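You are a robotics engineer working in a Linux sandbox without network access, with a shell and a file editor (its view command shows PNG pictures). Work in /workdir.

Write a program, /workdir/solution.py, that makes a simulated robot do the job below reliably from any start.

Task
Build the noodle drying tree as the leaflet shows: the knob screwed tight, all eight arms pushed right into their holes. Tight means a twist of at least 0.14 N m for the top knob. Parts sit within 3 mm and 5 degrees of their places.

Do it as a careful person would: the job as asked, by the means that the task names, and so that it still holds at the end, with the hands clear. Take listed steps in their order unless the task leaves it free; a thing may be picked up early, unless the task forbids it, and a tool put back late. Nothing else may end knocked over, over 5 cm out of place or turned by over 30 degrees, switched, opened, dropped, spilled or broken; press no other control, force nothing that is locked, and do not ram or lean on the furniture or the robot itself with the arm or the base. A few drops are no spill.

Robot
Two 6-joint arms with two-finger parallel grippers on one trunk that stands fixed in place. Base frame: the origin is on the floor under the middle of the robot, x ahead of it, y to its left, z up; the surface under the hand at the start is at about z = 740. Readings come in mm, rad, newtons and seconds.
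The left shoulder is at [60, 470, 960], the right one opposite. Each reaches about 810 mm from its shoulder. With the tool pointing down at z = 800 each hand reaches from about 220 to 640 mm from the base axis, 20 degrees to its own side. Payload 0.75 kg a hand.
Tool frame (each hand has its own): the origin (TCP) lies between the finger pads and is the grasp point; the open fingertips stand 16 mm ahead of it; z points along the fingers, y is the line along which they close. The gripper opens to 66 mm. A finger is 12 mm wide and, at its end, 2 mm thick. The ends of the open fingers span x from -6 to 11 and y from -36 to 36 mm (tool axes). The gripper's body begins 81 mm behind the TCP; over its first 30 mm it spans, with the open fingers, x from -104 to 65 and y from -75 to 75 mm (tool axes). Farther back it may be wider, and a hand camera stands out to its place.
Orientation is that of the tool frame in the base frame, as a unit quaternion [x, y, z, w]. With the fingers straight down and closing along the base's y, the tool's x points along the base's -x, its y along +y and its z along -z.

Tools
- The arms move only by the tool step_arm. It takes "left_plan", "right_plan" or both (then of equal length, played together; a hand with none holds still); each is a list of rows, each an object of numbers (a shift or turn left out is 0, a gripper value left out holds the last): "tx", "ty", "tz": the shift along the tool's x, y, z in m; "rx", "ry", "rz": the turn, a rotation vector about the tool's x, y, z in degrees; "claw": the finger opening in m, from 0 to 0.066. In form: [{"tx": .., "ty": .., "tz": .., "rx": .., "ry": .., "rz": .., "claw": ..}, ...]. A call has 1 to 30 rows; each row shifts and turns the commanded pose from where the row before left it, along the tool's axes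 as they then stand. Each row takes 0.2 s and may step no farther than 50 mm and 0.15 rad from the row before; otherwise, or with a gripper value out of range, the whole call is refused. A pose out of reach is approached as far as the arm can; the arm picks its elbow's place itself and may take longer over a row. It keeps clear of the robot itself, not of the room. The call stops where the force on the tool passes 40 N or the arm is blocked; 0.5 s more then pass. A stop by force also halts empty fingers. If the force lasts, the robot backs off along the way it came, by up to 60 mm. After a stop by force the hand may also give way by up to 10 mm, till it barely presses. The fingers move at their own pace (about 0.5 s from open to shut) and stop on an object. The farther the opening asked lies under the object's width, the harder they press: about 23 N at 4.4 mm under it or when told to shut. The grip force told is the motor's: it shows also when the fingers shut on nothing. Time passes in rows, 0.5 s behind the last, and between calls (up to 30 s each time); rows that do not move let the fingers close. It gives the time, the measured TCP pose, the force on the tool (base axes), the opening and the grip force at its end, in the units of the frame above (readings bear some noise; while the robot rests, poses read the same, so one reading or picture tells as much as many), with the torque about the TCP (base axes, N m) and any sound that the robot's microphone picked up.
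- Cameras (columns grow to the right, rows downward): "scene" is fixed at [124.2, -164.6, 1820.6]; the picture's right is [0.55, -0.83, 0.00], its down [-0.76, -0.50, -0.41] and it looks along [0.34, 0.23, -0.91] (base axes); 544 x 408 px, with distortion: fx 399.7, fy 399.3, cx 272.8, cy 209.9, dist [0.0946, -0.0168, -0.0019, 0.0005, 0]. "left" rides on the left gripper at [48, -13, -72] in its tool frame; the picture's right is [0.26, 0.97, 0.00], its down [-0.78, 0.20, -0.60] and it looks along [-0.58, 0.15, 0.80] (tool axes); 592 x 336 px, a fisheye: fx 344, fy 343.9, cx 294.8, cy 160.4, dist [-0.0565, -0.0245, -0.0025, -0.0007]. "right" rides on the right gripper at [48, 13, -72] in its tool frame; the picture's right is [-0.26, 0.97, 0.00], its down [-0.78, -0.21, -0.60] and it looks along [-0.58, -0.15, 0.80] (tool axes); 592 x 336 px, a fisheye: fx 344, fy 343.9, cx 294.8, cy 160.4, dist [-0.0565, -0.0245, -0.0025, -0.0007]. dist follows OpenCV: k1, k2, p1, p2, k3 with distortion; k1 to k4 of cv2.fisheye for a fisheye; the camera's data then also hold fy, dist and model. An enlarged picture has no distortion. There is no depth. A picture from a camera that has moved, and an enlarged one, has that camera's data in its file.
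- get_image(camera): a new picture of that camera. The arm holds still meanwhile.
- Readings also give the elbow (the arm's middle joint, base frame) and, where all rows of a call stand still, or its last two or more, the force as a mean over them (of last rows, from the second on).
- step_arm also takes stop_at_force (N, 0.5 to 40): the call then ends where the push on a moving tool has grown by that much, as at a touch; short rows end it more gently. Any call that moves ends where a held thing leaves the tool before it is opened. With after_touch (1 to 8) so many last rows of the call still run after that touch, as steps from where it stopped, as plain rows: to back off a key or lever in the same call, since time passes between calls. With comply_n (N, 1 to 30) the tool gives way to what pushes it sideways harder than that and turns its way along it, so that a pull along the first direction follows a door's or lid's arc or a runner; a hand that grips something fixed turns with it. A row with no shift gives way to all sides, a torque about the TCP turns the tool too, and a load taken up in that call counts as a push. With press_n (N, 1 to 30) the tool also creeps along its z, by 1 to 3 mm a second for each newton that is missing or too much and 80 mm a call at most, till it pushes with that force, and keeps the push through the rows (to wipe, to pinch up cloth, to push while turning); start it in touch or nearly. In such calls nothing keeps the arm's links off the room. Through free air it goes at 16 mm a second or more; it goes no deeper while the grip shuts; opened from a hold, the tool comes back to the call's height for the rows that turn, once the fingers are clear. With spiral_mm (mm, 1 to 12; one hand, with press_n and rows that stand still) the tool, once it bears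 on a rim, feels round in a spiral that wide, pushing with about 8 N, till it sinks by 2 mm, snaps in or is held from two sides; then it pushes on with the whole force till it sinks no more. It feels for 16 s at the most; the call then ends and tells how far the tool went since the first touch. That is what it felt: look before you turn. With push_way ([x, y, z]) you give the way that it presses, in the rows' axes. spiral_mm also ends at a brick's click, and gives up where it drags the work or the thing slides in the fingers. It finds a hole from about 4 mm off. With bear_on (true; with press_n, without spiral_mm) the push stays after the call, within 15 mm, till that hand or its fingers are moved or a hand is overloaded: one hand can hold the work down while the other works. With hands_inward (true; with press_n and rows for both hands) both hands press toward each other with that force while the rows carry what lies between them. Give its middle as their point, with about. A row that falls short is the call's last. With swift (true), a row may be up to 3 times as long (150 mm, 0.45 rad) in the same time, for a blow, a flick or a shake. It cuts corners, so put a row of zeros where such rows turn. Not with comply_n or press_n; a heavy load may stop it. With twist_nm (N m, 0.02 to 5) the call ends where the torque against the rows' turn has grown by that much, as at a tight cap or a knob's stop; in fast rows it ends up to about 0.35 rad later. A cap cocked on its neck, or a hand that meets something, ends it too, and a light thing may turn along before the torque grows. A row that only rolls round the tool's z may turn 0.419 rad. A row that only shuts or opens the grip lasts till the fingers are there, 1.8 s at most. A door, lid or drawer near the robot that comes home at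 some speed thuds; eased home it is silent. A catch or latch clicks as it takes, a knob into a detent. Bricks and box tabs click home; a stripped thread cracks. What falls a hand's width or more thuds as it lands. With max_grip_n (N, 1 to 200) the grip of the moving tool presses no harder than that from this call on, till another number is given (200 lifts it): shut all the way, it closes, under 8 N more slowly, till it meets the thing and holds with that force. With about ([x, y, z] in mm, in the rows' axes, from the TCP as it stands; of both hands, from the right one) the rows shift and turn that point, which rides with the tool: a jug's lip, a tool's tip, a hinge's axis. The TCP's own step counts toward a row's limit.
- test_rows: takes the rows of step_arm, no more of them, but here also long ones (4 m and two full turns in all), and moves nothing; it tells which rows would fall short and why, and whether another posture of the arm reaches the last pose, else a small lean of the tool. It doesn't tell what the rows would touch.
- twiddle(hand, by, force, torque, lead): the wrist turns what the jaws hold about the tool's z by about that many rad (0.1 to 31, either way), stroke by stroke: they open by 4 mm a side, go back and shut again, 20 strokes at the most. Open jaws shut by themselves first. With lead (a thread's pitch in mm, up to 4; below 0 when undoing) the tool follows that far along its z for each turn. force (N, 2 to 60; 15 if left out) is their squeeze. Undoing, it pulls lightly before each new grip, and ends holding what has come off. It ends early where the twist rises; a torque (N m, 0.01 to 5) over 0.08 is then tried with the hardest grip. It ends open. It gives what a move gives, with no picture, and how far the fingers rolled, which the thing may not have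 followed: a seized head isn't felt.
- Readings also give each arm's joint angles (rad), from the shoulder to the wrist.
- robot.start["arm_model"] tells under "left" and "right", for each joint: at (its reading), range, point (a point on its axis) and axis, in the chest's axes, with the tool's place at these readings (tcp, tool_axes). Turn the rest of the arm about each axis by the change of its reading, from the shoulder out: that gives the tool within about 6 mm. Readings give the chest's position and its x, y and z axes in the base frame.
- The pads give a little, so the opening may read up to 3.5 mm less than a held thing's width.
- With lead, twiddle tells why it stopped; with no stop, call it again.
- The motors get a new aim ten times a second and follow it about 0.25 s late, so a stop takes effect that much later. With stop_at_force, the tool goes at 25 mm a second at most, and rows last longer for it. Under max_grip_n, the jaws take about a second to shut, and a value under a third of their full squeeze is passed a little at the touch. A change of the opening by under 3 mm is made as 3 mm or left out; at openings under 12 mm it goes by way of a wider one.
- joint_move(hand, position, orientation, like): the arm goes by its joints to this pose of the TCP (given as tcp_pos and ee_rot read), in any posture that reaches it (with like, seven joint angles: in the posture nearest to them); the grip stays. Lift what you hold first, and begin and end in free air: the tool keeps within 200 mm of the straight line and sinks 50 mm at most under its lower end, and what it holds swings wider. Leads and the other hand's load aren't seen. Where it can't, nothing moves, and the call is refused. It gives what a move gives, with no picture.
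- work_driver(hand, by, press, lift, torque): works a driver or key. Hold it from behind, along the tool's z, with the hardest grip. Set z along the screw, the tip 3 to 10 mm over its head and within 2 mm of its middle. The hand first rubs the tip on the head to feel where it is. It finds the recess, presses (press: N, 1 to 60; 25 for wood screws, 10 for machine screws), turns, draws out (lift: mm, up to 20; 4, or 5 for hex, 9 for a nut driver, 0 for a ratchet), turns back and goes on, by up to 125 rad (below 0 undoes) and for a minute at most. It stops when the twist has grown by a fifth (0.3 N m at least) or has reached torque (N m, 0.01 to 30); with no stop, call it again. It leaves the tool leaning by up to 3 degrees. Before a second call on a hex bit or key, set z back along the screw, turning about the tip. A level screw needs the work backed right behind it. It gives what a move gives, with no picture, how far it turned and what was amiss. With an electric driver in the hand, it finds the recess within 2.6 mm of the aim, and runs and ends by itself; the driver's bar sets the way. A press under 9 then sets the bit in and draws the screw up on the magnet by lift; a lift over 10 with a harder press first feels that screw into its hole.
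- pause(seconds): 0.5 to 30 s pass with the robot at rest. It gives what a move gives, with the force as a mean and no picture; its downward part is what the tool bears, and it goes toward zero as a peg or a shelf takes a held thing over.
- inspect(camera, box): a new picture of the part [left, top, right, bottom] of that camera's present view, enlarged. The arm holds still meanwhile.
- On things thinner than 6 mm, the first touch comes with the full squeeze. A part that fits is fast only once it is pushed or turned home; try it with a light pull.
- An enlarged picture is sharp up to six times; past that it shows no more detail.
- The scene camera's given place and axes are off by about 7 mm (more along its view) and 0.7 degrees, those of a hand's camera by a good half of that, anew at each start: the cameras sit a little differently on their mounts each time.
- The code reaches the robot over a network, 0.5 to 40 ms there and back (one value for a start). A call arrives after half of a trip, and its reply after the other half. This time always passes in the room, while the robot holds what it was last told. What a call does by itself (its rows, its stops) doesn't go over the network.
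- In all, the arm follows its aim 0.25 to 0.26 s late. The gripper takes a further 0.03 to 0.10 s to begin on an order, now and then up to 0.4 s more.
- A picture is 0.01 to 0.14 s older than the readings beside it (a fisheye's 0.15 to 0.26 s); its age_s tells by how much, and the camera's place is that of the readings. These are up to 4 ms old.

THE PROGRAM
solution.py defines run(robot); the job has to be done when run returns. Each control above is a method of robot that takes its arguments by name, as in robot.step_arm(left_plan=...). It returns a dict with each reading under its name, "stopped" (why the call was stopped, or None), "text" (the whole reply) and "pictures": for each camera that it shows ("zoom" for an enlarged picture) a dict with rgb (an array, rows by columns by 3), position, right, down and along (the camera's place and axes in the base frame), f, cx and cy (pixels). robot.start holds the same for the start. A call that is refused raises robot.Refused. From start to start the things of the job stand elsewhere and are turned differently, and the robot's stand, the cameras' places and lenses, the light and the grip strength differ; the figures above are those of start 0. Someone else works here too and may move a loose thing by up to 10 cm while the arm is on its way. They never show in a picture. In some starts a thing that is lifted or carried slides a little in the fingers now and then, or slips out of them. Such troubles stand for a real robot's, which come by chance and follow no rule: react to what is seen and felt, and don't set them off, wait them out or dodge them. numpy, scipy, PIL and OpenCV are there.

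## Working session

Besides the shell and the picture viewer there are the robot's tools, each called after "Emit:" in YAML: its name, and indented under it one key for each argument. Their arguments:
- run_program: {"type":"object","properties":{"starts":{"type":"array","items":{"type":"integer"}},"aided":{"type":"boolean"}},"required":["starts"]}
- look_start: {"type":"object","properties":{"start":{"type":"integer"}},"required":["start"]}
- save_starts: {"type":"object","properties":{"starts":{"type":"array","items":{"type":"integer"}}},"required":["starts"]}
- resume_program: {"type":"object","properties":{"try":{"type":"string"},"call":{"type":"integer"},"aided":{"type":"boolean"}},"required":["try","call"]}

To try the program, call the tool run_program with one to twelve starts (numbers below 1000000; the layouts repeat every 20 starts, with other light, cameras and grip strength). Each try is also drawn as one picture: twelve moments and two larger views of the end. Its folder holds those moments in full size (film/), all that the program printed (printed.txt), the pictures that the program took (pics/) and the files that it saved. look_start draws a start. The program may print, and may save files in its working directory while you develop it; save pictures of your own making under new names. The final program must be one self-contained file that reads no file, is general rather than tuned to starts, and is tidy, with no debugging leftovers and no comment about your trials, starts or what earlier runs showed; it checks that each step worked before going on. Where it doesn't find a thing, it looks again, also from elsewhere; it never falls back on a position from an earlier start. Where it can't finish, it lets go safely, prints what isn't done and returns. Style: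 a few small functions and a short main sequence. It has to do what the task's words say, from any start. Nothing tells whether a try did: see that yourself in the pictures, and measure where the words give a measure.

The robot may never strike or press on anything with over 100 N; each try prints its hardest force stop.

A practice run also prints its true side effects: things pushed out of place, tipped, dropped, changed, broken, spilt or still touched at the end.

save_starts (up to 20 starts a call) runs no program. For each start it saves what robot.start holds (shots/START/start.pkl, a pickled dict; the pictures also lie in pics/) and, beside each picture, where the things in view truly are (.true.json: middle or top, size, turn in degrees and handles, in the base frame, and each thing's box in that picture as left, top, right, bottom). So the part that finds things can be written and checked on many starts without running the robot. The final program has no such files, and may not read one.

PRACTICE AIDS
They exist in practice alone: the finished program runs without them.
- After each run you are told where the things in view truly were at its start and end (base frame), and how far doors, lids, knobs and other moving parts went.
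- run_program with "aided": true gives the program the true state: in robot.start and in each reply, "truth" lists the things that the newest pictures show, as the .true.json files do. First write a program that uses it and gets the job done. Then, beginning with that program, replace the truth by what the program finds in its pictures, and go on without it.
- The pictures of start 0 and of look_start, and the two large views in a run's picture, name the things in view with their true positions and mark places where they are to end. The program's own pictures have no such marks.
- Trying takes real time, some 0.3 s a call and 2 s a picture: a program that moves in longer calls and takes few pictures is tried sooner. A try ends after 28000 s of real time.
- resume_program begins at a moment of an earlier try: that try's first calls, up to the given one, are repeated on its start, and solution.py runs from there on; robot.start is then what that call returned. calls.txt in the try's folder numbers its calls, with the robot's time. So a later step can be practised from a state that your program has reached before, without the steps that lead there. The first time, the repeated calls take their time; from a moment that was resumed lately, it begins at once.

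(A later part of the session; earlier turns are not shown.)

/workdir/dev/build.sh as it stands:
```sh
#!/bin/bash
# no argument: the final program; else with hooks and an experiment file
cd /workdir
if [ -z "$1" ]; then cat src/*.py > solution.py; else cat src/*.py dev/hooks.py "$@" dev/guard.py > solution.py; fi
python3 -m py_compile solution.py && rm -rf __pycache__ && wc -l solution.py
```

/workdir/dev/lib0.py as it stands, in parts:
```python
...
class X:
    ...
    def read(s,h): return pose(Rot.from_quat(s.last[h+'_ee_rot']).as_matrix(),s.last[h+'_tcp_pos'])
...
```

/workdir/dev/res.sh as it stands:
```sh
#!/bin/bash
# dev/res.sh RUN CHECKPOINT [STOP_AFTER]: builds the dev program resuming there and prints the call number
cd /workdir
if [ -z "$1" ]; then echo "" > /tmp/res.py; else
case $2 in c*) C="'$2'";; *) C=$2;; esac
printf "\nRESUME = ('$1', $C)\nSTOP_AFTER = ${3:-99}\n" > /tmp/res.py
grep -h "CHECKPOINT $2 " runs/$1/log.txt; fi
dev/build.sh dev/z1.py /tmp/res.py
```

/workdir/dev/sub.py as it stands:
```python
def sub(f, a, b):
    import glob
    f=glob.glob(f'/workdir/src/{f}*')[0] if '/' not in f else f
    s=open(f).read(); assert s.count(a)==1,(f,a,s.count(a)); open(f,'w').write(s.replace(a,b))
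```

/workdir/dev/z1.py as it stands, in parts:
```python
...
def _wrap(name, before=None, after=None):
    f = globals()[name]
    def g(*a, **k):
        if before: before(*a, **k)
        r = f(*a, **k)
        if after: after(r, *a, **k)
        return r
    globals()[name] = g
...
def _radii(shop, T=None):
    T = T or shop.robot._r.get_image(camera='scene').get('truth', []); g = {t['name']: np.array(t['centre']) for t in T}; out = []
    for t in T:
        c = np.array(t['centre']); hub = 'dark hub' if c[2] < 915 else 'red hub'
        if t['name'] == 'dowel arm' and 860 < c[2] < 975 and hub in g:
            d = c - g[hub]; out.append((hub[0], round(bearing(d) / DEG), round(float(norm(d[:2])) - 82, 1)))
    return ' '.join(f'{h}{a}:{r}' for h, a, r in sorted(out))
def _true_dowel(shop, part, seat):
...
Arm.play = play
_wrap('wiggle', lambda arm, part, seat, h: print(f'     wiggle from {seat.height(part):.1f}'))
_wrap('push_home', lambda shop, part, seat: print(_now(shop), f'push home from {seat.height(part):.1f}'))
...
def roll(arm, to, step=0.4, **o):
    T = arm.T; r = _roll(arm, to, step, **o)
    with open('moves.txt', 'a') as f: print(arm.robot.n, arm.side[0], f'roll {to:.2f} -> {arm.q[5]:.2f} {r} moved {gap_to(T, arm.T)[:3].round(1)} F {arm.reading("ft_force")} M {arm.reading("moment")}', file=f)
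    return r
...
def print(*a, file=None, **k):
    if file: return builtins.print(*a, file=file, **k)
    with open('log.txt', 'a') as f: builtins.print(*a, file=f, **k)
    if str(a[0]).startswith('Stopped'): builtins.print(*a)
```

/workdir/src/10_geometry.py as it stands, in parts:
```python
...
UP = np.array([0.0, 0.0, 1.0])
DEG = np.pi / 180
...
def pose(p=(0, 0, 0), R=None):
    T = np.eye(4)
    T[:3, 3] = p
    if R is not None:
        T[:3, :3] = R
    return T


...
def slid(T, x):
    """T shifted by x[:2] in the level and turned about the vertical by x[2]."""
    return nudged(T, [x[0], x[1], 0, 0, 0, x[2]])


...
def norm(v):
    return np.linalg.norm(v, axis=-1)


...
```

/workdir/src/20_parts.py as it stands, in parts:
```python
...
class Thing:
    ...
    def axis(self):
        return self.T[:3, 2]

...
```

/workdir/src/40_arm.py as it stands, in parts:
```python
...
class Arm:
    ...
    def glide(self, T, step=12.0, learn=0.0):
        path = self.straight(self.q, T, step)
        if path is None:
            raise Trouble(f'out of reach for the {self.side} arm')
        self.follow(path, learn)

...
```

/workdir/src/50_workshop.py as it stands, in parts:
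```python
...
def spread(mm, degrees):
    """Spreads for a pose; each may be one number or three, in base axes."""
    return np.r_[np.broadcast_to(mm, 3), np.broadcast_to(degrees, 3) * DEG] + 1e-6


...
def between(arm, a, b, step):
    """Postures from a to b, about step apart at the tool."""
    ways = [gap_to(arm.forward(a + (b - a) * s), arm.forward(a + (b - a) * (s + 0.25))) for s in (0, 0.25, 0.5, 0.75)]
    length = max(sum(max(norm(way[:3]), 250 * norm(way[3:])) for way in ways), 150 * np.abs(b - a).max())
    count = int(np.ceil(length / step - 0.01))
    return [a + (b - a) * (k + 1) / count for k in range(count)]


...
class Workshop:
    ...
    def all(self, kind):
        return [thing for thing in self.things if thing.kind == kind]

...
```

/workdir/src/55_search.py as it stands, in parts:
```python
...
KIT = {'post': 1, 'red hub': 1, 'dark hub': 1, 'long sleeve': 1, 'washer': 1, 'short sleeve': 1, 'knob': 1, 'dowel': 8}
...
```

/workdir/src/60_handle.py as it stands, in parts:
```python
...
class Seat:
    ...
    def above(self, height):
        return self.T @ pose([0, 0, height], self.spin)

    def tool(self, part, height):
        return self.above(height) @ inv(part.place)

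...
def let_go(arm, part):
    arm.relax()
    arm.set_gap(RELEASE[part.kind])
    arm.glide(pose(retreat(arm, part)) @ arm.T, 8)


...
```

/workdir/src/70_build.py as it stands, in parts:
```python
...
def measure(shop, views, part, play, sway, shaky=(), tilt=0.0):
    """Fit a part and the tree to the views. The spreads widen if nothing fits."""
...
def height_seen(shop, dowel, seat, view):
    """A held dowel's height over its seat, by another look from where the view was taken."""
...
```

Emit:
resume_program:
  try: "065_start34"
  call: 1412
  aided: true

```text
start 34: the program ran to its end; ended at 2448 s after 46 calls; force stops 0; side effects: none; picture: runs/091_start34/film.png
truly, at the start (base frame, mm): weighted tree base middle [507.0, 22.0, 756.0], turned -16.0 degrees; square post middle [481.0, 436.0, 765.0], turned -91.0 degrees; long sleeve middle [496.0, 314.0, 798.0], turned -80.0 degrees; dark hub middle [332.0, 354.0, 758.0], turned 69.0 degrees; short sleeve middle [753.0, 333.0, 760.0], turned -6.0 degrees; red hub middle [357.0, 205.0, 760.0], turned 73.0 degrees; thick washer middle [512.0, 381.0, 752.0], turned -81.0 degrees; dowel arm middle [542.0, -134.0, 762.0], turned -8.0 degrees; dowel arm middle [537.0, -168.0, 762.0], turned -8.0 degrees; dowel arm middle [531.0, -203.0, 762.0], turned -8.0 degrees; dowel arm middle [526.0, -237.0, 762.0], turned -8.0 degrees; dowel arm middle [521.0, -272.0, 762.0], turned -8.0 degrees; dowel arm middle [516.0, -307.0, 762.0], turned -8.0 degrees; dowel arm middle [511.0, -341.0, 762.0], turned -8.0 degrees; dowel arm middle [506.0, -376.0, 762.0], turned -8.0 degrees; top knob middle [508.0, 202.0, 762.0], turned -142.0 degrees
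truly, at the end (base frame, mm): weighted tree base middle [390.0, 66.0, 756.0], turned -12.0 degrees; long sleeve middle [390.0, 65.0, 822.0], turned 164.0 degrees; dark hub middle [390.0, 66.0, 884.0], turned -101.0 degrees; short sleeve middle [390.0, 66.0, 916.0], turned -123.0 degrees; red hub middle [390.0, 65.0, 948.0], turned 171.0 degrees; thick washer middle [390.0, 65.0, 965.0], turned -174.0 degrees; dowel arm middle [470.0, 49.0, 881.0], turned 168.0 degrees; dowel arm middle [407.0, 146.0, 881.0], turned 78.0 degrees; dowel arm middle [374.0, -16.0, 881.0], turned 79.0 degrees; dowel arm middle [310.0, 83.0, 881.0], turned -13.0 degrees; dowel arm middle [459.0, 113.0, 945.0], turned 34.0 degrees; dowel arm middle [439.0, -1.0, 945.0], turned 126.0 degrees; dowel arm middle [339.0, 132.0, 945.0], turned -52.0 degrees; dowel arm middle [323.0, 17.0, 945.0], turned 35.0 degrees; top knob middle [390.0, 65.0, 984.0], turned -166.0 degrees; dowel board middle [524.0, -253.0, 751.0], turned -99.0 degrees
```

Emit:
resume_program:
  try: "065_start34"
  call: 1412
  aided: true

```text
start 34: the program ran to its end; ended at 2448 s after 46 calls; force stops 0; side effects: none; picture: runs/092_start34/film.png
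truly, at the start (base frame, mm): weighted tree base middle [507.0, 22.0, 756.0], turned -16.0 degrees; square post middle [481.0, 436.0, 765.0], turned -91.0 degrees; long sleeve middle [496.0, 314.0, 798.0], turned -80.0 degrees; dark hub middle [332.0, 354.0, 758.0], turned 69.0 degrees; short sleeve middle [753.0, 333.0, 760.0], turned -6.0 degrees; red hub middle [357.0, 205.0, 760.0], turned 73.0 degrees; thick washer middle [512.0, 381.0, 752.0], turned -81.0 degrees; dowel arm middle [542.0, -134.0, 762.0], turned -8.0 degrees; dowel arm middle [537.0, -168.0, 762.0], turned -8.0 degrees; dowel arm middle [531.0, -203.0, 762.0], turned -8.0 degrees; dowel arm middle [526.0, -237.0, 762.0], turned -8.0 degrees; dowel arm middle [521.0, -272.0, 762.0], turned -8.0 degrees; dowel arm middle [516.0, -307.0, 762.0], turned -8.0 degrees; dowel arm middle [511.0, -341.0, 762.0], turned -8.0 degrees; dowel arm middle [506.0, -376.0, 762.0], turned -8.0 degrees; top knob middle [508.0, 202.0, 762.0], turned -142.0 degrees
truly, at the end (base frame, mm): weighted tree base middle [390.0, 66.0, 756.0], turned -12.0 degrees; long sleeve middle [390.0, 65.0, 822.0], turned 163.0 degrees; dark hub middle [390.0, 65.0, 884.0], turned -102.0 degrees; short sleeve middle [390.0, 65.0, 916.0], turned -125.0 degrees; red hub middle [390.0, 65.0, 948.0], turned 165.0 degrees; thick washer middle [389.0, 65.0, 965.0], turned -177.0 degrees; dowel arm middle [470.0, 47.0, 881.0], turned 167.0 degrees; dowel arm middle [407.0, 145.0, 881.0], turned 78.0 degrees; dowel arm middle [373.0, -16.0, 881.0], turned 78.0 degrees; dowel arm middle [310.0, 84.0, 881.0], turned -13.0 degrees; dowel arm middle [462.0, 107.0, 944.0], turned 30.0 degrees; dowel arm middle [430.0, -7.0, 945.0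], turned 119.0 degrees; dowel arm middle [344.0, 137.0, 944.0], turned -57.0 degrees; dowel arm middle [318.0, 23.0, 945.0], turned 30.0 degrees; top knob middle [390.0, 65.0, 984.0], turned -168.0 degrees; dowel board middle [524.0, -253.0, 751.0], turned -99.0 degrees
```

Emit:
resume_program:
  try: "065_start34"
  call: 1412
  aided: true

```text
start 34: the program ran to its end; ended at 2426 s after 31 calls; force stops 0; side effects: none; picture: runs/093_start34/film.png
truly, at the start (base frame, mm): weighted tree base middle [507.0, 22.0, 756.0], turned -16.0 degrees; square post middle [481.0, 436.0, 765.0], turned -91.0 degrees; long sleeve middle [496.0, 314.0, 798.0], turned -80.0 degrees; dark hub middle [332.0, 354.0, 758.0], turned 69.0 degrees; short sleeve middle [753.0, 333.0, 760.0], turned -6.0 degrees; red hub middle [357.0, 205.0, 760.0], turned 73.0 degrees; thick washer middle [512.0, 381.0, 752.0], turned -81.0 degrees; dowel arm middle [542.0, -134.0, 762.0], turned -8.0 degrees; dowel arm middle [537.0, -168.0, 762.0], turned -8.0 degrees; dowel arm middle [531.0, -203.0, 762.0], turned -8.0 degrees; dowel arm middle [526.0, -237.0, 762.0], turned -8.0 degrees; dowel arm middle [521.0, -272.0, 762.0], turned -8.0 degrees; dowel arm middle [516.0, -307.0, 762.0], turned -8.0 degrees; dowel arm middle [511.0, -341.0, 762.0], turned -8.0 degrees; dowel arm middle [506.0, -376.0, 762.0], turned -8.0 degrees; top knob middle [508.0, 202.0, 762.0], turned -142.0 degrees
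truly, at the end (base frame, mm): weighted tree base middle [390.0, 66.0, 756.0], turned -12.0 degrees; long sleeve middle [390.0, 65.0, 822.0], turned 164.0 degrees; dark hub middle [390.0, 66.0, 884.0], turned -101.0 degrees; short sleeve middle [390.0, 66.0, 916.0], turned -123.0 degrees; red hub middle [390.0, 66.0, 948.0], turned 171.0 degrees; thick washer middle [390.0, 65.0, 965.0], turned -175.0 degrees; dowel arm middle [470.0, 49.0, 881.0], turned 168.0 degrees; dowel arm middle [407.0, 146.0, 881.0], turned 78.0 degrees; dowel arm middle [374.0, -16.0, 881.0], turned 79.0 degrees; dowel arm middle [310.0, 83.0, 881.0], turned -12.0 degrees; dowel arm middle [434.0, 151.0, 771.0], turned 20.0 degrees; dowel arm middle [443.0, -6.0, 942.0], turned 127.0 degrees; dowel arm middle [365.0, 116.0, 835.0], turned -30.0 degrees; dowel arm middle [323.0, -12.0, 773.0], turned 22.0 degrees; top knob middle [390.0, 66.0, 984.0], turned -166.0 degrees; dowel board middle [524.0, -253.0, 751.0], turned -99.0 degrees
```

Emit:
resume_program:
  try: "065_start34"
  call: 1412
  aided: true

```text
start 34: the program ran to its end; ended at 2449 s after 46 calls; force stops 0; side effects: none; picture: runs/094_start34/film.png
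truly, at the start (base frame, mm): weighted tree base middle [507.0, 22.0, 756.0], turned -16.0 degrees; square post middle [481.0, 436.0, 765.0], turned -91.0 degrees; long sleeve middle [496.0, 314.0, 798.0], turned -80.0 degrees; dark hub middle [332.0, 354.0, 758.0], turned 69.0 degrees; short sleeve middle [753.0, 333.0, 760.0], turned -6.0 degrees; red hub middle [357.0, 205.0, 760.0], turned 73.0 degrees; thick washer middle [512.0, 381.0, 752.0], turned -81.0 degrees; dowel arm middle [542.0, -134.0, 762.0], turned -8.0 degrees; dowel arm middle [537.0, -168.0, 762.0], turned -8.0 degrees; dowel arm middle [531.0, -203.0, 762.0], turned -8.0 degrees; dowel arm middle [526.0, -237.0, 762.0], turned -8.0 degrees; dowel arm middle [521.0, -272.0, 762.0], turned -8.0 degrees; dowel arm middle [516.0, -307.0, 762.0], turned -8.0 degrees; dowel arm middle [511.0, -341.0, 762.0], turned -8.0 degrees; dowel arm middle [506.0, -376.0, 762.0], turned -8.0 degrees; top knob middle [508.0, 202.0, 762.0], turned -142.0 degrees
truly, at the end (base frame, mm): weighted tree base middle [390.0, 66.0, 756.0], turned -12.0 degrees; long sleeve middle [390.0, 65.0, 822.0], turned 163.0 degrees; dark hub middle [390.0, 65.0, 884.0], turned -102.0 degrees; short sleeve middle [390.0, 65.0, 916.0], turned -124.0 degrees; red hub middle [390.0, 65.0, 948.0], turned 166.0 degrees; thick washer middle [389.0, 65.0, 965.0], turned -177.0 degrees; dowel arm middle [470.0, 48.0, 881.0], turned 168.0 degrees; dowel arm middle [407.0, 145.0, 881.0], turned 78.0 degrees; dowel arm middle [373.0, -16.0, 881.0], turned 78.0 degrees; dowel arm middle [310.0, 83.0, 881.0], turned -13.0 degrees; dowel arm middle [462.0, 109.0, 944.0], turned 31.0 degrees; dowel arm middle [431.0, -8.0, 945.0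], turned 119.0 degrees; dowel arm middle [343.0, 137.0, 944.0], turned -56.0 degrees; dowel arm middle [318.0, 21.0, 944.0], turned 32.0 degrees; top knob middle [390.0, 65.0, 984.0], turned -168.0 degrees; dowel board middle [524.0, -253.0, 751.0], turned -99.0 degrees
```

Emit:
resume_program:
  try: "065_start34"
  call: 1412
  aided: true

```text
start 34: the program ran to its end; ended at 2447 s after 46 calls; force stops 0; side effects: none; picture: runs/095_start34/film.png
truly, at the start (base frame, mm): weighted tree base middle [507.0, 22.0, 756.0], turned -16.0 degrees; square post middle [481.0, 436.0, 765.0], turned -91.0 degrees; long sleeve middle [496.0, 314.0, 798.0], turned -80.0 degrees; dark hub middle [332.0, 354.0, 758.0], turned 69.0 degrees; short sleeve middle [753.0, 333.0, 760.0], turned -6.0 degrees; red hub middle [357.0, 205.0, 760.0], turned 73.0 degrees; thick washer middle [512.0, 381.0, 752.0], turned -81.0 degrees; dowel arm middle [542.0, -134.0, 762.0], turned -8.0 degrees; dowel arm middle [537.0, -168.0, 762.0], turned -8.0 degrees; dowel arm middle [531.0, -203.0, 762.0], turned -8.0 degrees; dowel arm middle [526.0, -237.0, 762.0], turned -8.0 degrees; dowel arm middle [521.0, -272.0, 762.0], turned -8.0 degrees; dowel arm middle [516.0, -307.0, 762.0], turned -8.0 degrees; dowel arm middle [511.0, -341.0, 762.0], turned -8.0 degrees; dowel arm middle [506.0, -376.0, 762.0], turned -8.0 degrees; top knob middle [508.0, 202.0, 762.0], turned -142.0 degrees
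truly, at the end (base frame, mm): weighted tree base middle [390.0, 66.0, 756.0], turned -12.0 degrees; long sleeve middle [390.0, 65.0, 822.0], turned 164.0 degrees; dark hub middle [390.0, 66.0, 884.0], turned -102.0 degrees; short sleeve middle [390.0, 66.0, 916.0], turned -124.0 degrees; red hub middle [390.0, 65.0, 948.0], turned 171.0 degrees; thick washer middle [390.0, 65.0, 965.0], turned -175.0 degrees; dowel arm middle [470.0, 49.0, 881.0], turned 168.0 degrees; dowel arm middle [407.0, 146.0, 881.0], turned 78.0 degrees; dowel arm middle [374.0, -16.0, 881.0], turned 79.0 degrees; dowel arm middle [310.0, 83.0, 881.0], turned -13.0 degrees; dowel arm middle [459.0, 112.0, 945.0], turned 34.0 degrees; dowel arm middle [438.0, -2.0, 945.0], turned 125.0 degrees; dowel arm middle [340.0, 132.0, 944.0], turned -53.0 degrees; dowel arm middle [323.0, 16.0, 945.0], turned 36.0 degrees; top knob middle [390.0, 65.0, 984.0], turned -167.0 degrees; dowel board middle [524.0, -253.0, 751.0], turned -99.0 degrees
```

```bash
cd /workdir; for r in runs/09[0-5]_start34; do echo $r; cat $r/log.txt | cut -c1-170; done
```

```text
runs/090_start34
VARIANT 0
  twisted  L [ 0.3 -0.   0.1] h [0.0, -0.6, 1.0, 1.2] dz [-3, -2, -3, -3] hub [390.0, 65.0] y172.0 t0 dark  y-101.0 top k y-166.0
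  let go   L [ 0.2 -0.1  0. ] h [0.0, 0.2, 0.4, 1.2] dz [-3, -3, -3, -3] hub [390.0, 65.0] y172.0 t0 dark  y-101.0 top k y-166.0
  lifted   L [-0.81 -0.02  8.92] h [-0.6, -0.6, 1.0, 2.0] dz [-3, -3, -3, -3] hub [390.0, 65.0] y171.0 t0 dark  y-101.0 top k y-166.0
  pressed  L [ 2.11 -2.55 -0.08] h [0.0, 0.2, 0.4, 1.2] dz [-3, -4, -3, -2] hub [391.0, 64.0] y172.0 t1 dark  y-101.0 top k y-166.0
  lifted   L [ 1.6  -2.67  8.34] h [-0.6, -0.6, 1.0, 2.0] dz [-3, -3, -3, -3] hub [390.0, 65.0] y171.0 t0 dark  y-101.0 top k y-166.0
  pressed  L [ 0.71 -0.93  0.11] h [0.0, 0.2, 1.0, 1.2] dz [-3, -4, -3, -2] hub [391.0, 64.0] y172.0 t1 dark  y-101.0 top k y-166.0
  lifted   L [0.9  0.85 9.53] h [-0.6, -0.6, 1.0, 2.0] dz [-3, -3, -3, -3] hub [390.0, 65.0] y171.0 t0 dark  y-101.0 top k y-166.0
  pressed  L [ 1.11 -2.63  0.12] h [0.0, 0.2, 0.4, 1.2] dz [-3, -4, -3, -2] hub [391.0, 64.0] y171.0 t1 dark  y-101.0 top k y-166.0
  lifted   L [-1.41 -3.44  9.45] h [-0.6, 0.2, 1.0, 2.0] dz [-3, -3, -3, -3] hub [390.0, 65.0] y171.0 t0 dark  y-101.0 top k y-166.0
  pressed  L [ 1.5  -1.72  0.11] h [0.2, -0.4, 1.0, 2.0] dz [-3, -4, -3, -2] hub [392.0, 64.0] y171.0 t1 dark  y-101.0 top k y-166.0
  lifted   L [ 3.58 -3.55  8.62] h [0.2, -0.4, 1.2, 1.4] dz [-3, -3, -3, -3] hub [390.0, 65.0] y171.0 t0 dark  y-101.0 top k y-167.0
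  pressed  L [ 2.4  -2.74 -0.19] h [0.0, 1.0, 1.2, 0.6] dz [-3, -4, -3, -2] hub [391.0, 64.0] y171.0 t1 dark  y-101.0 top k y-167.0
  lifted   L [ 2.78 -7.15  9.24] h [0.2, 0.2, 1.2, 1.4] dz [-3, -3, -3, -3] hub [390.0, 65.0] y171.0 t0 dark  y-101.0 top k y-167.0
runs/091_start34
VARIANT 1
  twisted  L [0.7 0.6 0.2] h [0.6, -0.8, 0.8, 1.9] dz [-3, -2, -3, -3] hub [391.0, 65.0] y173.0 t0 dark  y-100.0 top k y-165.0
  let go   L [0.4 0.4 0.1] h [0.6, 0.6, 1.0, 1.2] dz [-3, -3, -3, -3] hub [390.0, 65.0] y173.0 t0 dark  y-101.0 top k y-165.0
  lifted   L [-0.31  0.18  8.82] h [0.0, -0.8, 1.6, 1.2] dz [-3, -3, -3, -3] hub [390.0, 65.0] y172.0 t0 dark  y-101.0 top k y-165.0
  pressed  L [ 1.01 -2.45 -0.08] h [0.0, 0.0, 1.0, 2.0] dz [-3, -4, -3, -2] hub [391.0, 63.0] y172.0 t1 dark  y-101.0 top k y-166.0
  lifted   L [ 0.7  -2.56  8.94] h [0.2, -0.6, 1.0, 2.0] dz [-3, -3, -3, -3] hub [390.0, 65.0] y172.0 t0 dark  y-101.0 top k y-166.0
  pressed  L [ 1.81 -1.44  0.01] h [0.8, 0.2, 0.4, 1.2] dz [-3, -4, -3, -2] hub [392.0, 64.0] y172.0 t1 dark  y-101.0 top k y-166.0
  lifted   L [2.   0.24 8.72] h [0.2, -0.6, 1.2, 1.4] dz [-3, -3, -3, -3] hub [390.0, 65.0] y171.0 t0 dark  y-101.0 top k y-166.0
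  pressed  L [ 1.2  -1.73  0.01] h [0.8, 0.2, 1.2, 1.4] dz [-3, -4, -3, -2] hub [391.0, 64.0] y171.0 t1 dark  y-101.0 top k y-166.0
  lifted   L [-0.52 -2.93 10.14] h [0.2, -0.6, 1.2, 1.4] dz [-3, -3, -3, -3] hub [390.0, 65.0] y171.0 t0 dark  y-101.0 top k y-166.0
  pressed  L [ 2.   -1.81  0.  ] h [0.2, -0.6, 1.2, 1.4] dz [-3, -4, -3, -2] hub [392.0, 63.0] y171.0 t1 dark  y-101.0 top k y-166.0
  lifted   L [ 4.79 -2.53  8.81] h [0.4, 0.2, 2.1, 1.4] dz [-3, -3, -3, -3] hub [390.0, 65.0] y171.0 t0 dark  y-101.0 top k y-166.0
  pressed  L [ 2.2  -2.83 -0.09] h [1.0, 0.2, 0.7, 2.0] dz [-3, -4, -3, -2] hub [392.0, 64.0] y171.0 t1 dark  y-101.0 top k y-166.0
  lifted   L [ 2.97 -6.45  8.33] h [0.4, 0.2, 2.1, 2.2] dz [-3, -3, -3, -3] hub [390.0, 65.0] y171.0 t0 dark  y-101.0 top k y-166.0
runs/092_start34
VARIANT 2
  twisted  L [-1.41 -1.1   0.21] h [0.9, -0.2, 0.8, 1.9] dz [-4, -1, -2, -3] hub [389.0, 64.0] y163.0 t1 dark  y-104.0 top k y-169.0
  let go   L [-1.2  -0.8   0.11] h [0.5, 0.8, 1.7, 1.9] dz [-4, -3, -3, -3] hub [389.0, 64.0] y164.0 t0 dark  y-103.0 top k y-169.0
  lifted   L [-1.71 -0.81  9.23] h [0.5, 0.3, 1.7, 2.4] dz [-3, -3, -3, -4] hub [390.0, 65.0] y164.0 t0 dark  y-103.0 top k y-169.0
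  pressed  L [ 2.01 -2.65 -0.28] h [0.5, -0.1, 1.7, 2.4] dz [-3, -4, -3, -2] hub [391.0, 63.0] y165.0 t1 dark  y-103.0 top k y-169.0
  lifted   L [ 1.5  -3.16  9.04] h [0.9, 0.8, 1.7, 2.9] dz [-3, -3, -3, -4] hub [390.0, 65.0] y165.0 t0 dark  y-103.0 top k y-169.0
  pressed  L [ 0.71 -0.63 -0.09] h [0.9, 0.4, 2.2, 2.4] dz [-3, -4, -4, -2] hub [391.0, 63.0] y165.0 t1 dark  y-103.0 top k y-168.0
  lifted   L [0.8  0.94 8.92] h [0.9, 0.8, 2.2, 2.9] dz [-3, -3, -4, -4] hub [390.0, 65.0] y165.0 t0 dark  y-103.0 top k y-169.0
  pressed  L [ 1.71 -1.93  0.01] h [0.9, 0.4, 2.2, 2.9] dz [-3, -4, -3, -3] hub [391.0, 63.0] y165.0 t1 dark  y-103.0 top k y-168.0
  lifted   L [-0.4  -3.03  9.34] h [0.9, 1.2, 1.4, 3.4] dz [-3, -3, -4, -4] hub [390.0, 65.0] y165.0 t0 dark  y-103.0 top k y-168.0
  pressed  L [ 2.5  -2.02  0.  ] h [1.4, 1.2, 2.2, 2.9] dz [-3, -4, -4, -3] hub [391.0, 64.0] y165.0 t1 dark  y-102.0 top k y-168.0
  lifted   L [ 4.39 -2.84  9.02] h [1.4, 0.4, 1.4, 3.4] dz [-3, -3, -4, -4] hub [390.0, 65.0] y165.0 t0 dark  y-102.0 top k y-168.0
  pressed  L [-0.59 -0.71  0.01] h [1.4, 1.2, 1.4, 3.4] dz [-3, -4, -3, -3] hub [390.0, 64.0] y165.0 t0 dark  y-102.0 top k y-168.0
  lifted   L [-0.11 -3.23  8.23] h [1.4, 0.4, 1.4, 3.4] dz [-3, -3, -4, -4] hub [390.0, 65.0] y165.0 t0 dark  y-102.0 top k y-168.0
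runs/093_start34
VARIANT 3
  twisted  L [0.5 0.1 0.1] h [0.6, 0.0, 1.0, 1.2] dz [-3, -2, -3, -3] hub [390.0, 65.0] y172.0 t0 dark  y-101.0 top k y-166.0
  let go   L [ 0.4  0.1 -0. ] h [1.4, 0.0, 1.0, 1.9] dz [-3, -3, -3, -3] hub [390.0, 65.0] y172.0 t0 dark  y-101.0 top k y-166.0
  lifted   L [-0.91  0.08  8.92] h [1.4, 0.0, 0.2, 1.9] dz [-3, -3, -3, -3] hub [390.0, 65.0] y172.0 t0 dark  y-101.0 top k y-166.0
  pressed  L [ 1.31 -1.64  0.11] h [0.8, 0.0, 1.0, 1.2] dz [-3, -4, -3, -2] hub [391.0, 63.0] y172.0 t1 dark  y-101.0 top k y-166.0
  lifted   L [ 0.79 -2.46  8.63] h [2.2, 0.2, 0.7, 1.2] dz [-3, -3, -3, -3] hub [390.0, 66.0] y172.0 t0 dark  y-101.0 top k y-166.0
  pressed  L [ 1.9  -3.13  0.11] h [2.2, 0.2, 1.2, 2.0] dz [-3, -4, -3, -2] hub [391.0, 64.0] y172.0 t1 dark  y-101.0 top k y-166.0
  lifted   L [ 1.79 -1.55  9.12] h [2.2, 1.0, 0.7, 1.2] dz [-4, -3, -3, -3] hub [390.0, 66.0] y171.0 t0 dark  y-101.0 top k y-166.0
  pressed  L [ 0.81 -1.94  0.02] h [1.6, 0.2, 1.2, 2.0] dz [-3, -4, -3, -2] hub [391.0, 64.0] y171.0 t1 dark  y-101.0 top k y-166.0
  lifted   L [-1.6  -2.05  9.25] h [7.4] dz [-6] hub [390.0, 66.0] y171.0 t0 dark  y-101.0 top k y-166.0
FLAP
runs/094_start34
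VARIANT 4
  twisted  L [-2.11 -1.7   0.21] h [0.4, -0.6, 1.6, 2.2] dz [-4, -1, -2, -3] hub [388.0, 63.0] y163.0 t1 dark  y-104.0 top k y-169.0
  let go   L [-1.1  -1.2   0.11] h [0.5, 0.3, 1.2, 1.5] dz [-4, -3, -3, -3] hub [389.0, 64.0] y164.0 t1 dark  y-103.0 top k y-169.0
  lifted   L [-1.82 -1.51  9.13] h [0.9, -0.6, 0.9, 2.4] dz [-3, -3, -3, -3] hub [390.0, 65.0] y164.0 t0 dark  y-103.0 top k y-169.0
  pressed  L [ 1.71 -1.33 -0.09] h [0.5, 0.8, 1.2, 1.5] dz [-3, -4, -3, -2] hub [391.0, 64.0] y165.0 t1 dark  y-103.0 top k y-168.0
  lifted   L [ 1.29 -1.83  9.43] h [0.5, -0.6, 0.9, 1.5] dz [-3, -3, -3, -3] hub [390.0, 65.0] y165.0 t0 dark  y-103.0 top k y-168.0
  pressed  L [ 1.12 -1.23  0.01] h [1.0, 0.8, 0.4, 1.5] dz [-3, -4, -3, -2] hub [391.0, 64.0] y165.0 t1 dark  y-103.0 top k y-168.0
  lifted   L [1.1  0.25 9.03] h [1.4, 0.8, 2.2, 3.8] dz [-3, -3, -4, -4] hub [390.0, 65.0] y165.0 t0 dark  y-103.0 top k y-169.0
  pressed  L [ 0.81 -1.93  0.12] h [1.4, 1.2, 2.7, 3.8] dz [-3, -4, -4, -3] hub [391.0, 63.0] y165.0 t1 dark  y-103.0 top k y-169.0
  lifted   L [-1.6  -3.03  9.75] h [1.9, 1.2, 1.9, 3.4] dz [-3, -3, -4, -4] hub [390.0, 65.0] y165.0 t0 dark  y-102.0 top k y-168.0
  pressed  L [ 1.7  -2.22  0.01] h [2.4, 1.2, 2.7, 3.4] dz [-3, -4, -4, -3] hub [391.0, 64.0] y166.0 t1 dark  y-102.0 top k y-168.0
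  lifted   L [ 4.58 -3.85  8.22] h [2.4, 1.2, 1.9, 3.4] dz [-4, -3, -4, -4] hub [390.0, 65.0] y166.0 t0 dark  y-102.0 top k y-168.0
  pressed  L [ 2.4  -3.13 -0.19] h [2.4, 1.7, 2.7, 3.4] dz [-3, -4, -4, -3] hub [391.0, 64.0] y166.0 t1 dark  y-102.0 top k y-168.0
  lifted   L [ 3.08 -5.86  7.43] h [2.4, 1.7, 2.4, 4.0] dz [-4, -3, -4, -4] hub [390.0, 65.0] y166.0 t0 dark  y-102.0 top k y-168.0
runs/095_start34
VARIANT 5
  twisted  L [0.1 0.  0.1] h [1.0, -0.2, 0.7, 0.8] dz [-3, -1, -3, -3] hub [390.0, 65.0] y171.0 t0 dark  y-102.0 top k y-167.0
  let go   L [ 0.1 -0.2  0. ] h [1.0, -0.2, 0.7, 1.6] dz [-3, -3, -3, -3] hub [390.0, 65.0] y171.0 t0 dark  y-102.0 top k y-167.0
  lifted   L [-0.41 -0.42  8.82] h [1.0, -0.2, 0.7, 0.8] dz [-3, -3, -3, -3] hub [390.0, 66.0] y171.0 t0 dark  y-102.0 top k y-167.0
  pressed  L [ 2.11 -1.54  0.01] h [0.2, 0.4, 1.5, 1.6] dz [-3, -4, -3, -2] hub [391.0, 64.0] y171.0 t1 dark  y-102.0 top k y-167.0
  lifted   L [ 1.8  -1.94  9.73] h [0.4, -1.0, 1.2, 1.6] dz [-3, -3, -3, -3] hub [390.0, 65.0] y171.0 t0 dark  y-102.0 top k y-167.0
  pressed  L [ 1.41 -1.63  0.11] h [0.4, -1.0, 1.2, 1.6] dz [-3, -4, -3, -2] hub [392.0, 63.0] y171.0 t1 dark  y-102.0 top k y-167.0
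  lifted   L [1.6  0.64 8.92] h [0.4, -0.2, 2.1, 1.6] dz [-3, -3, -3, -3] hub [390.0, 65.0] y171.0 t0 dark  y-102.0 top k y-167.0
  pressed  L [ 1.4  -1.73 -0.09] h [1.0, -0.2, 1.5, 1.6] dz [-3, -4, -3, -3] hub [391.0, 64.0] y171.0 t1 dark  y-102.0 top k y-167.0
  lifted   L [-0.61 -2.14  9.04] h [0.4, -0.2, 1.5, 1.6] dz [-3, -3, -3, -3] hub [390.0, 65.0] y171.0 t0 dark  y-102.0 top k y-167.0
  pressed  L [ 2.   -1.62  0.  ] h [0.2, 0.4, 1.5, 1.6] dz [-3, -4, -3, -2] hub [391.0, 64.0] y171.0 t1 dark  y-102.0 top k y-167.0
  lifted   L [ 4.38 -2.54  8.61] h [0.4, -0.2, 1.5, 2.4] dz [-3, -3, -3, -3] hub [390.0, 65.0] y170.0 t0 dark  y-102.0 top k y-167.0
  pressed  L [ 2.1  -3.53  0.01] h [0.4, -0.2, 1.2, 2.4] dz [-3, -4, -3, -2] hub [392.0, 63.0] y171.0 t1 dark  y-102.0 top k y-167.0
  lifted   L [ 2.48 -6.35  8.34] h [1.0, 0.4, 1.5, 1.6] dz [-3, -3, -3, -4] hub [390.0, 65.0] y171.0 t0 dark  y-102.0 top k y-167.0
```

```bash
cd /workdir
python3 - <<'E'
import sys; sys.path.insert(0,'dev')
from sub import sub
sub('70', """# How far out of its seat a part may measure, and how a dowel droops in its hole.
SLACK, DROOP, MOST_TIP = 2.0, 3 * DEG, 1.6 * DEG
""", """# How far out of its seat a part may measure; a dowel's rounded end makes it look longer.
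SLACK = dict.fromkeys(KIT, 2.0) | {'dowel': 2.7}
# How a dowel droops in its hole, and how far a push may tip the post.
DROOP, MOST_TIP = 3 * DEG, 1.6 * DEG
""")
sub('70', """    height = height_seen(shop, dowel, seat, view)
    for _ in range(7):
        tip = norm(shop['post'].axis[:2])
        if height < 1 or tip > MOST_TIP:
            break
        arm.glide(seat.tool(dowel, max(height - (7 if height < seat.entry - 3 else 3.5), -2.5)), 1.5)
        height = height_seen(shop, dowel, seat, view)
""", """    goal = height = height_seen(shop, dowel, seat, view)
    for _ in range(8):
        if goal + 1.5 < height < 1 or norm(shop['post'].axis[:2]) > MOST_TIP:
            break
        goal = max(height - (7 if height < seat.entry - 3 else 3.5), min(height, 0) - 2.5)
        arm.glide(seat.tool(dowel, goal), 1.5)
        height = height_seen(shop, dowel, seat, view)
""")
sub('70', '"""Push a held dowel toward the bottom of its hole, following the hole as the post tips. Returns the height that is left."""',
 '"""Push a held dowel till it stops at the bottom of its hole, following the hole as the post tips. Returns the height left."""')
sub('70', """def insert(shop, arm, dowel, seat, view):""", """def arms_in(shop, hub):
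    return sum(dowel.carrier is shop[hub] for dowel in shop.all('dowel'))


def turn_to_stop(arm, dowel):
    \"\"\"Turn a hub by one of its arms against the corners of the post. Evenly laden, it would rattle in between.\"\"\"
    arm.glide(pose(5 * np.cross(UP, dowel.axis)) @ arm.T, 1.5)
    dowel.carrier.T = slid(dowel.carrier.T, [0, 0, 2 * DEG])


def insert(shop, arm, dowel, seat, view):""")
sub('70', """    dowel.T = seat.above(0)
    let_go(arm, dowel)
""", """    dowel.T = seat.above(0)
    if seat.anchor.kind == 'red hub' and arms_in(shop, 'red hub') == 4:
        turn_to_stop(arm, dowel)
    let_go(arm, dowel)
""")
sub('70', "if sum(dowel.carrier is shop['red hub'] for dowel in shop.all('dowel')) < 2:", "if arms_in(shop, 'red hub') < 2:")
sub('70', """            arm.roll(arm.command[5] + 0.05, 0.03)
            return
""", """            return
""")
sub('70', "(seat.height(part) > SLACK))", "(seat.height(part) > SLACK[part.kind]))")
sub('70', "seat.height(part) < SLACK\n", "seat.height(part) < SLACK[part.kind]\n")
sub('70', "measure(shop, views, dowel, spread(0.5, [2, 2, 3]), spread([2, 2, 0.5], [0, 0, 1]), views, 0.5)", "measure(shop, views, dowel, spread(0.2, [0.5, 0.5, 2]), spread([2, 2, 1.5], [0, 0, 1]), views, 0.2)")
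E
grep -n "SLACK" src/*.py; cat dev/dry.py | head -80
```

```text
src/70_build.py:14:SLACK = dict.fromkeys(KIT, 2.0) | {'dowel': 2.7}
src/70_build.py:291:    part.T = seat.above(seat.height(part) * (seat.height(part) > SLACK[part.kind]))
src/70_build.py:320:    seated = seat.fastened and seat.height(part) < SLACK[part.kind]
# kinematic dry run of the build on the surveyed layouts
import os; os.environ['OPENBLAS_NUM_THREADS']='1'
exec(open('/workdir/dev/r1.py').read())
LOG=[]; V=int(os.environ.get('V',0))
def log(s):
    LOG.append(s)
    if V: sys.stdout.write(s+'\n')
_Q,_G=Arm.q,Arm.gap
def real(run,c):
    shop=load(f'/workdir/runs/{run}/cp_{c}.pkl'); SHOP[:]=[shop]
    shop.moves=shop.rows=shop.looks=shop.swings=shop.strokes=0; shop.check=True; shop.takes=[]
    for a in shop.left,shop.right: a._q=_Q.fget(a); a._gap=float(a.readings[a.side+'_finger_gap'])
    return shop
Arm.q=property(lambda a:a._q); Arm.gap=property(lambda a:a._gap)
def _follow(a,path,learn=1.0):
    shop=SHOP[0]; shop.moves+=1; shop.rows+=len(path)
    if len(path)>0 and shop.check:
        room=Room(shop,a,[t for t in shop.things if level_span(t.at,a.forward(path[-1])[:3,3])<80 and abs(t.at[2]-a.forward(path[-1])[2,3])<80 and t.kind in KIT or level_span(t.at,a.T[:3,3])<80 and abs(t.at[2]-a.T[2,3])<80 and t.kind in KIT])
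        c=min(room.clearance(q,a.gap) for q in list(path[::3])+[path[-1]])
        if c<0.5: log(f'!clear {a.side} {c:.1f} in {[f.name for f in traceback.extract_stack()[-5:-1]]}')
    a._q=path[-1]
Arm.follow=_follow
def _swing(a,q): a._q=q; SHOP[0].swings+=1
Arm.swing=_swing; Arm.relax=lambda a:None
def _roll(a,to,step=0.4,**o):
    a._q=np.r_[a._q[:5],to]; a.command=a._q
    if o: SHOP[0].strokes+=1; return SHOP[0].strokes>6
Arm.roll=_roll
def _gap(a,g,**o):
    if g==0 and traceback.extract_stack()[-2].name!='steadying':
        t=min((t for t in SHOP[0].things if t.kind in KIT),key=lambda t:t.shape.distance(apply(inv(t.T),[a.T[:3,3]+5*a.T[:3,2]])))
        g=WIDTHS[t.kind]-1.5
    a._gap=min(g,66)
Arm.set_gap=_gap; Arm.play=lambda a,rows,**o:None
_R=Arm.reading; Arm.reading=lambda a,n:np.array([0,0,0.3]) if n=='moment' else _R(a,n)
class FV: model=None
def tighten(arm,knob): return True
def likeliest(shop,views,part,poses,play,reach=6): part.T=poses[1 if part.kind=='dowel' else -1 if part.kind=='knob' and not part.carrier.kind=='x' and SHOP[0].strokes==0 else 0]; return 1
def _look(shop,arm,points=None):
    v=FV(); v.arm=arm; v.points=points; v.T=v.told=arm.T@arm.camera; shop.looks+=1
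    if points is not None: Lens(arm.picture).window(apply(inv(v.T),points))
    return v
Workshop.look=_look
Workshop.refine=lambda shop,views,loose,shaky=(),reach=6.0:{t:1.0 for t in loose}
def spot(shop,views,kind,poses,least):
    t=Thing(kind,poses[0]); shop.things.append(t); return t
def guesses(*a): return []
def survey(shop): return True
_take,_put,_hand,_ws=take,put_down,hand_over,work_spot
def take(shop,arm,part,grip,opening):
    log(f'take {part.kind} {arm.side} lean {np.degrees(np.arccos(-grip[2,2])):.0f} h {grip[2,3]:.0f} open {opening} cpu {time.process_time():.0f}'); shop.takes.append(arm.side[0]+part.kind[:2]); return _take(shop,arm,part,grip,opening)
def work_spot(shop):
    r=_ws(shop); s=r[0]+shop['base'].at; log(f'spot {shop["base"].at} -> {s} L {level_span(s,shop.left.shoulder):.0f} R {level_span(s,shop.right.shoulder):.0f} {[t.kind for t in r[1]]}'); return r
_pp=pressing_pose
def pressing_pose(shop,arm,*a):
    T,q=_pp(shop,arm,*a); shop.takes.append(f'({np.degrees(np.arccos(-T[2,2])):.0f}/{np.degrees(wrap(bearing(T[:3,2])-bearing(T[:3,3]-arm.shoulder))):.0f}/{strain(q):.1f})'); return T,q
_rec=recover
def recover(shop,*a):
    tb=traceback.extract_tb(sys.exc_info()[2]); log('!  at '+'>'.join(f.name for f in tb[1:]))
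    if os.environ.get('STOP'): raise Hopeless('stop')
    _rec(shop,*a)
_see=see_in_hub
def see_in_hub(shop,arm,dowel,seat):
    _see(shop,arm,dowel,seat); dowel.seen=getattr(dowel,'seen',0)+1
    if dowel.seen==2 and os.environ.get('REPAIR'): dowel.T=backed(dowel.T,-4)
def one(n):
    global print
    LOG.clear(); t0=time.process_time()
    shop=load(f'/tmp/sur{n}.pkl')[0]; SHOP[:]=[shop]
    shop.moves=shop.rows=shop.looks=shop.swings=shop.strokes=0; shop.check=True; shop.takes=[]
    for a in shop.left,shop.right: a._q=a.rest.copy(); a._gap=66.
    for t in shop.things: t.entered=False; t.attempts=0; t.taken_from=None
    D=np.mean([t.at for t in shop.all('dowel')],0)-shop['base'].at; th=load(f'/tmp/sur{n}.pkl')[5]; D-=np.mean([t.at for t in th if t.kind=='dowel'],0)-[t.at for t in th if t.kind=='base'][0]
    if norm(D)>8: LOG.append(f'!dowels off {D}')
    if n==17: shop['washer'].T=lifted(shop['washer'].T,7.7)
    if os.environ.get('PRE'): exec(os.environ['PRE'])
    _print=print; print=lambda *a,**k: (LOG.append('!'+str(a[0])), V and _print(*a,**k))
    try:
        for step in build(shop): log('done '+step)
        clear_hands(shop)
```

```bash
cd /workdir; python3 - <<'E'
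import sys; sys.path.insert(0,'dev')
from sub import sub
sub('70', """        if goal + 1.5 < height < 1 or norm(shop['post'].axis[:2]) > MOST_TIP:
""", """        at_bottom = height < 1 and (height > goal + 1.5 or goal < -3)
        if at_bottom or norm(shop['post'].axis[:2]) > MOST_TIP:
""")
E
dev/res.sh; ls /tmp/sur*.pkl | wc -l; (time STOP=1 REPAIR=1 python3 dev/dry.py 0 5) 2>&1 | tail -20
```

```text
2282 solution.py
20
0: cpu 63 moves 542 looks 252 swings 249 lpo lpo llo lda lsh lre lwa lkn rdo rdo ldo rdo rdo rdo ldo rdo rdo ldo (35/0/0.5) rdo (35/-0/0.3) (45/0/0.4) (35/0/0.6) (35/-0/0.3) (35/-0/0.5) (35/0/0.6) (45/-0/0.4) (35/0/0.5) (35/-0/0.6) last: ['done last check of the arms']
   spot [563.44  56.13 756.  ] -> [413.44  86.13 756.  ] L 522 R 659 []
5: cpu 60 moves 541 looks 255 swings 253 lpo rpo llo lda lsh lre lwa lkn rkn rdo rdo ldo rdo rdo rdo rdo rdo (35/0/0.4) rdo (35/-0/0.4) (45/-15/0.4) (35/0/0.3) (35/-0/0.4) (35/0/0.4) (35/-0/0.4) (35/-0/0.4) (35/0/0.3) (35/0/0.4) last: ['done last check of the arms']
   spot [491.14 -71.6  756.  ] -> [381.14 -71.6  756.  ] L 630 R 512 []

real	1m3.894s
user	2m3.009s
sys	0m0.228s
```

```bash
cd /workdir; python3 - <<'E'
s = open('dev/z1.py').read()
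s = s.replace("""    return ' '.join(f'{h}{a}:{r}' for h, a, r in sorted(out))""", """    y = {t['name']: t['yaw'] for t in T}; b = y.get('weighted tree base', 0)
    return ' '.join(f'{h}{a}:{r}' for h, a, r in sorted(out)) + ' YAW ' + ' '.join(f'{n[:4]}:{(y[n] - b + 45) % 90 - 45:.0f}' for n in ('square post', 'dark hub', 'red hub', 'top knob') if n in y)""")
s = s.replace("_wrap('wiggle',", "_wrap('turn_to_stop', lambda arm, d: print('     turn to stop'))\n_wrap('wiggle',")
open('dev/z1.py', 'w').write(s)
E
dev/res.sh; mkdir -p bak/src11; cp src/* bak/src11/; df -h /workdir | tail -1; du -sh runs
```

```text
2284 solution.py
/dev/vda        252G   13G   70G  15% /
9.5G	runs
```

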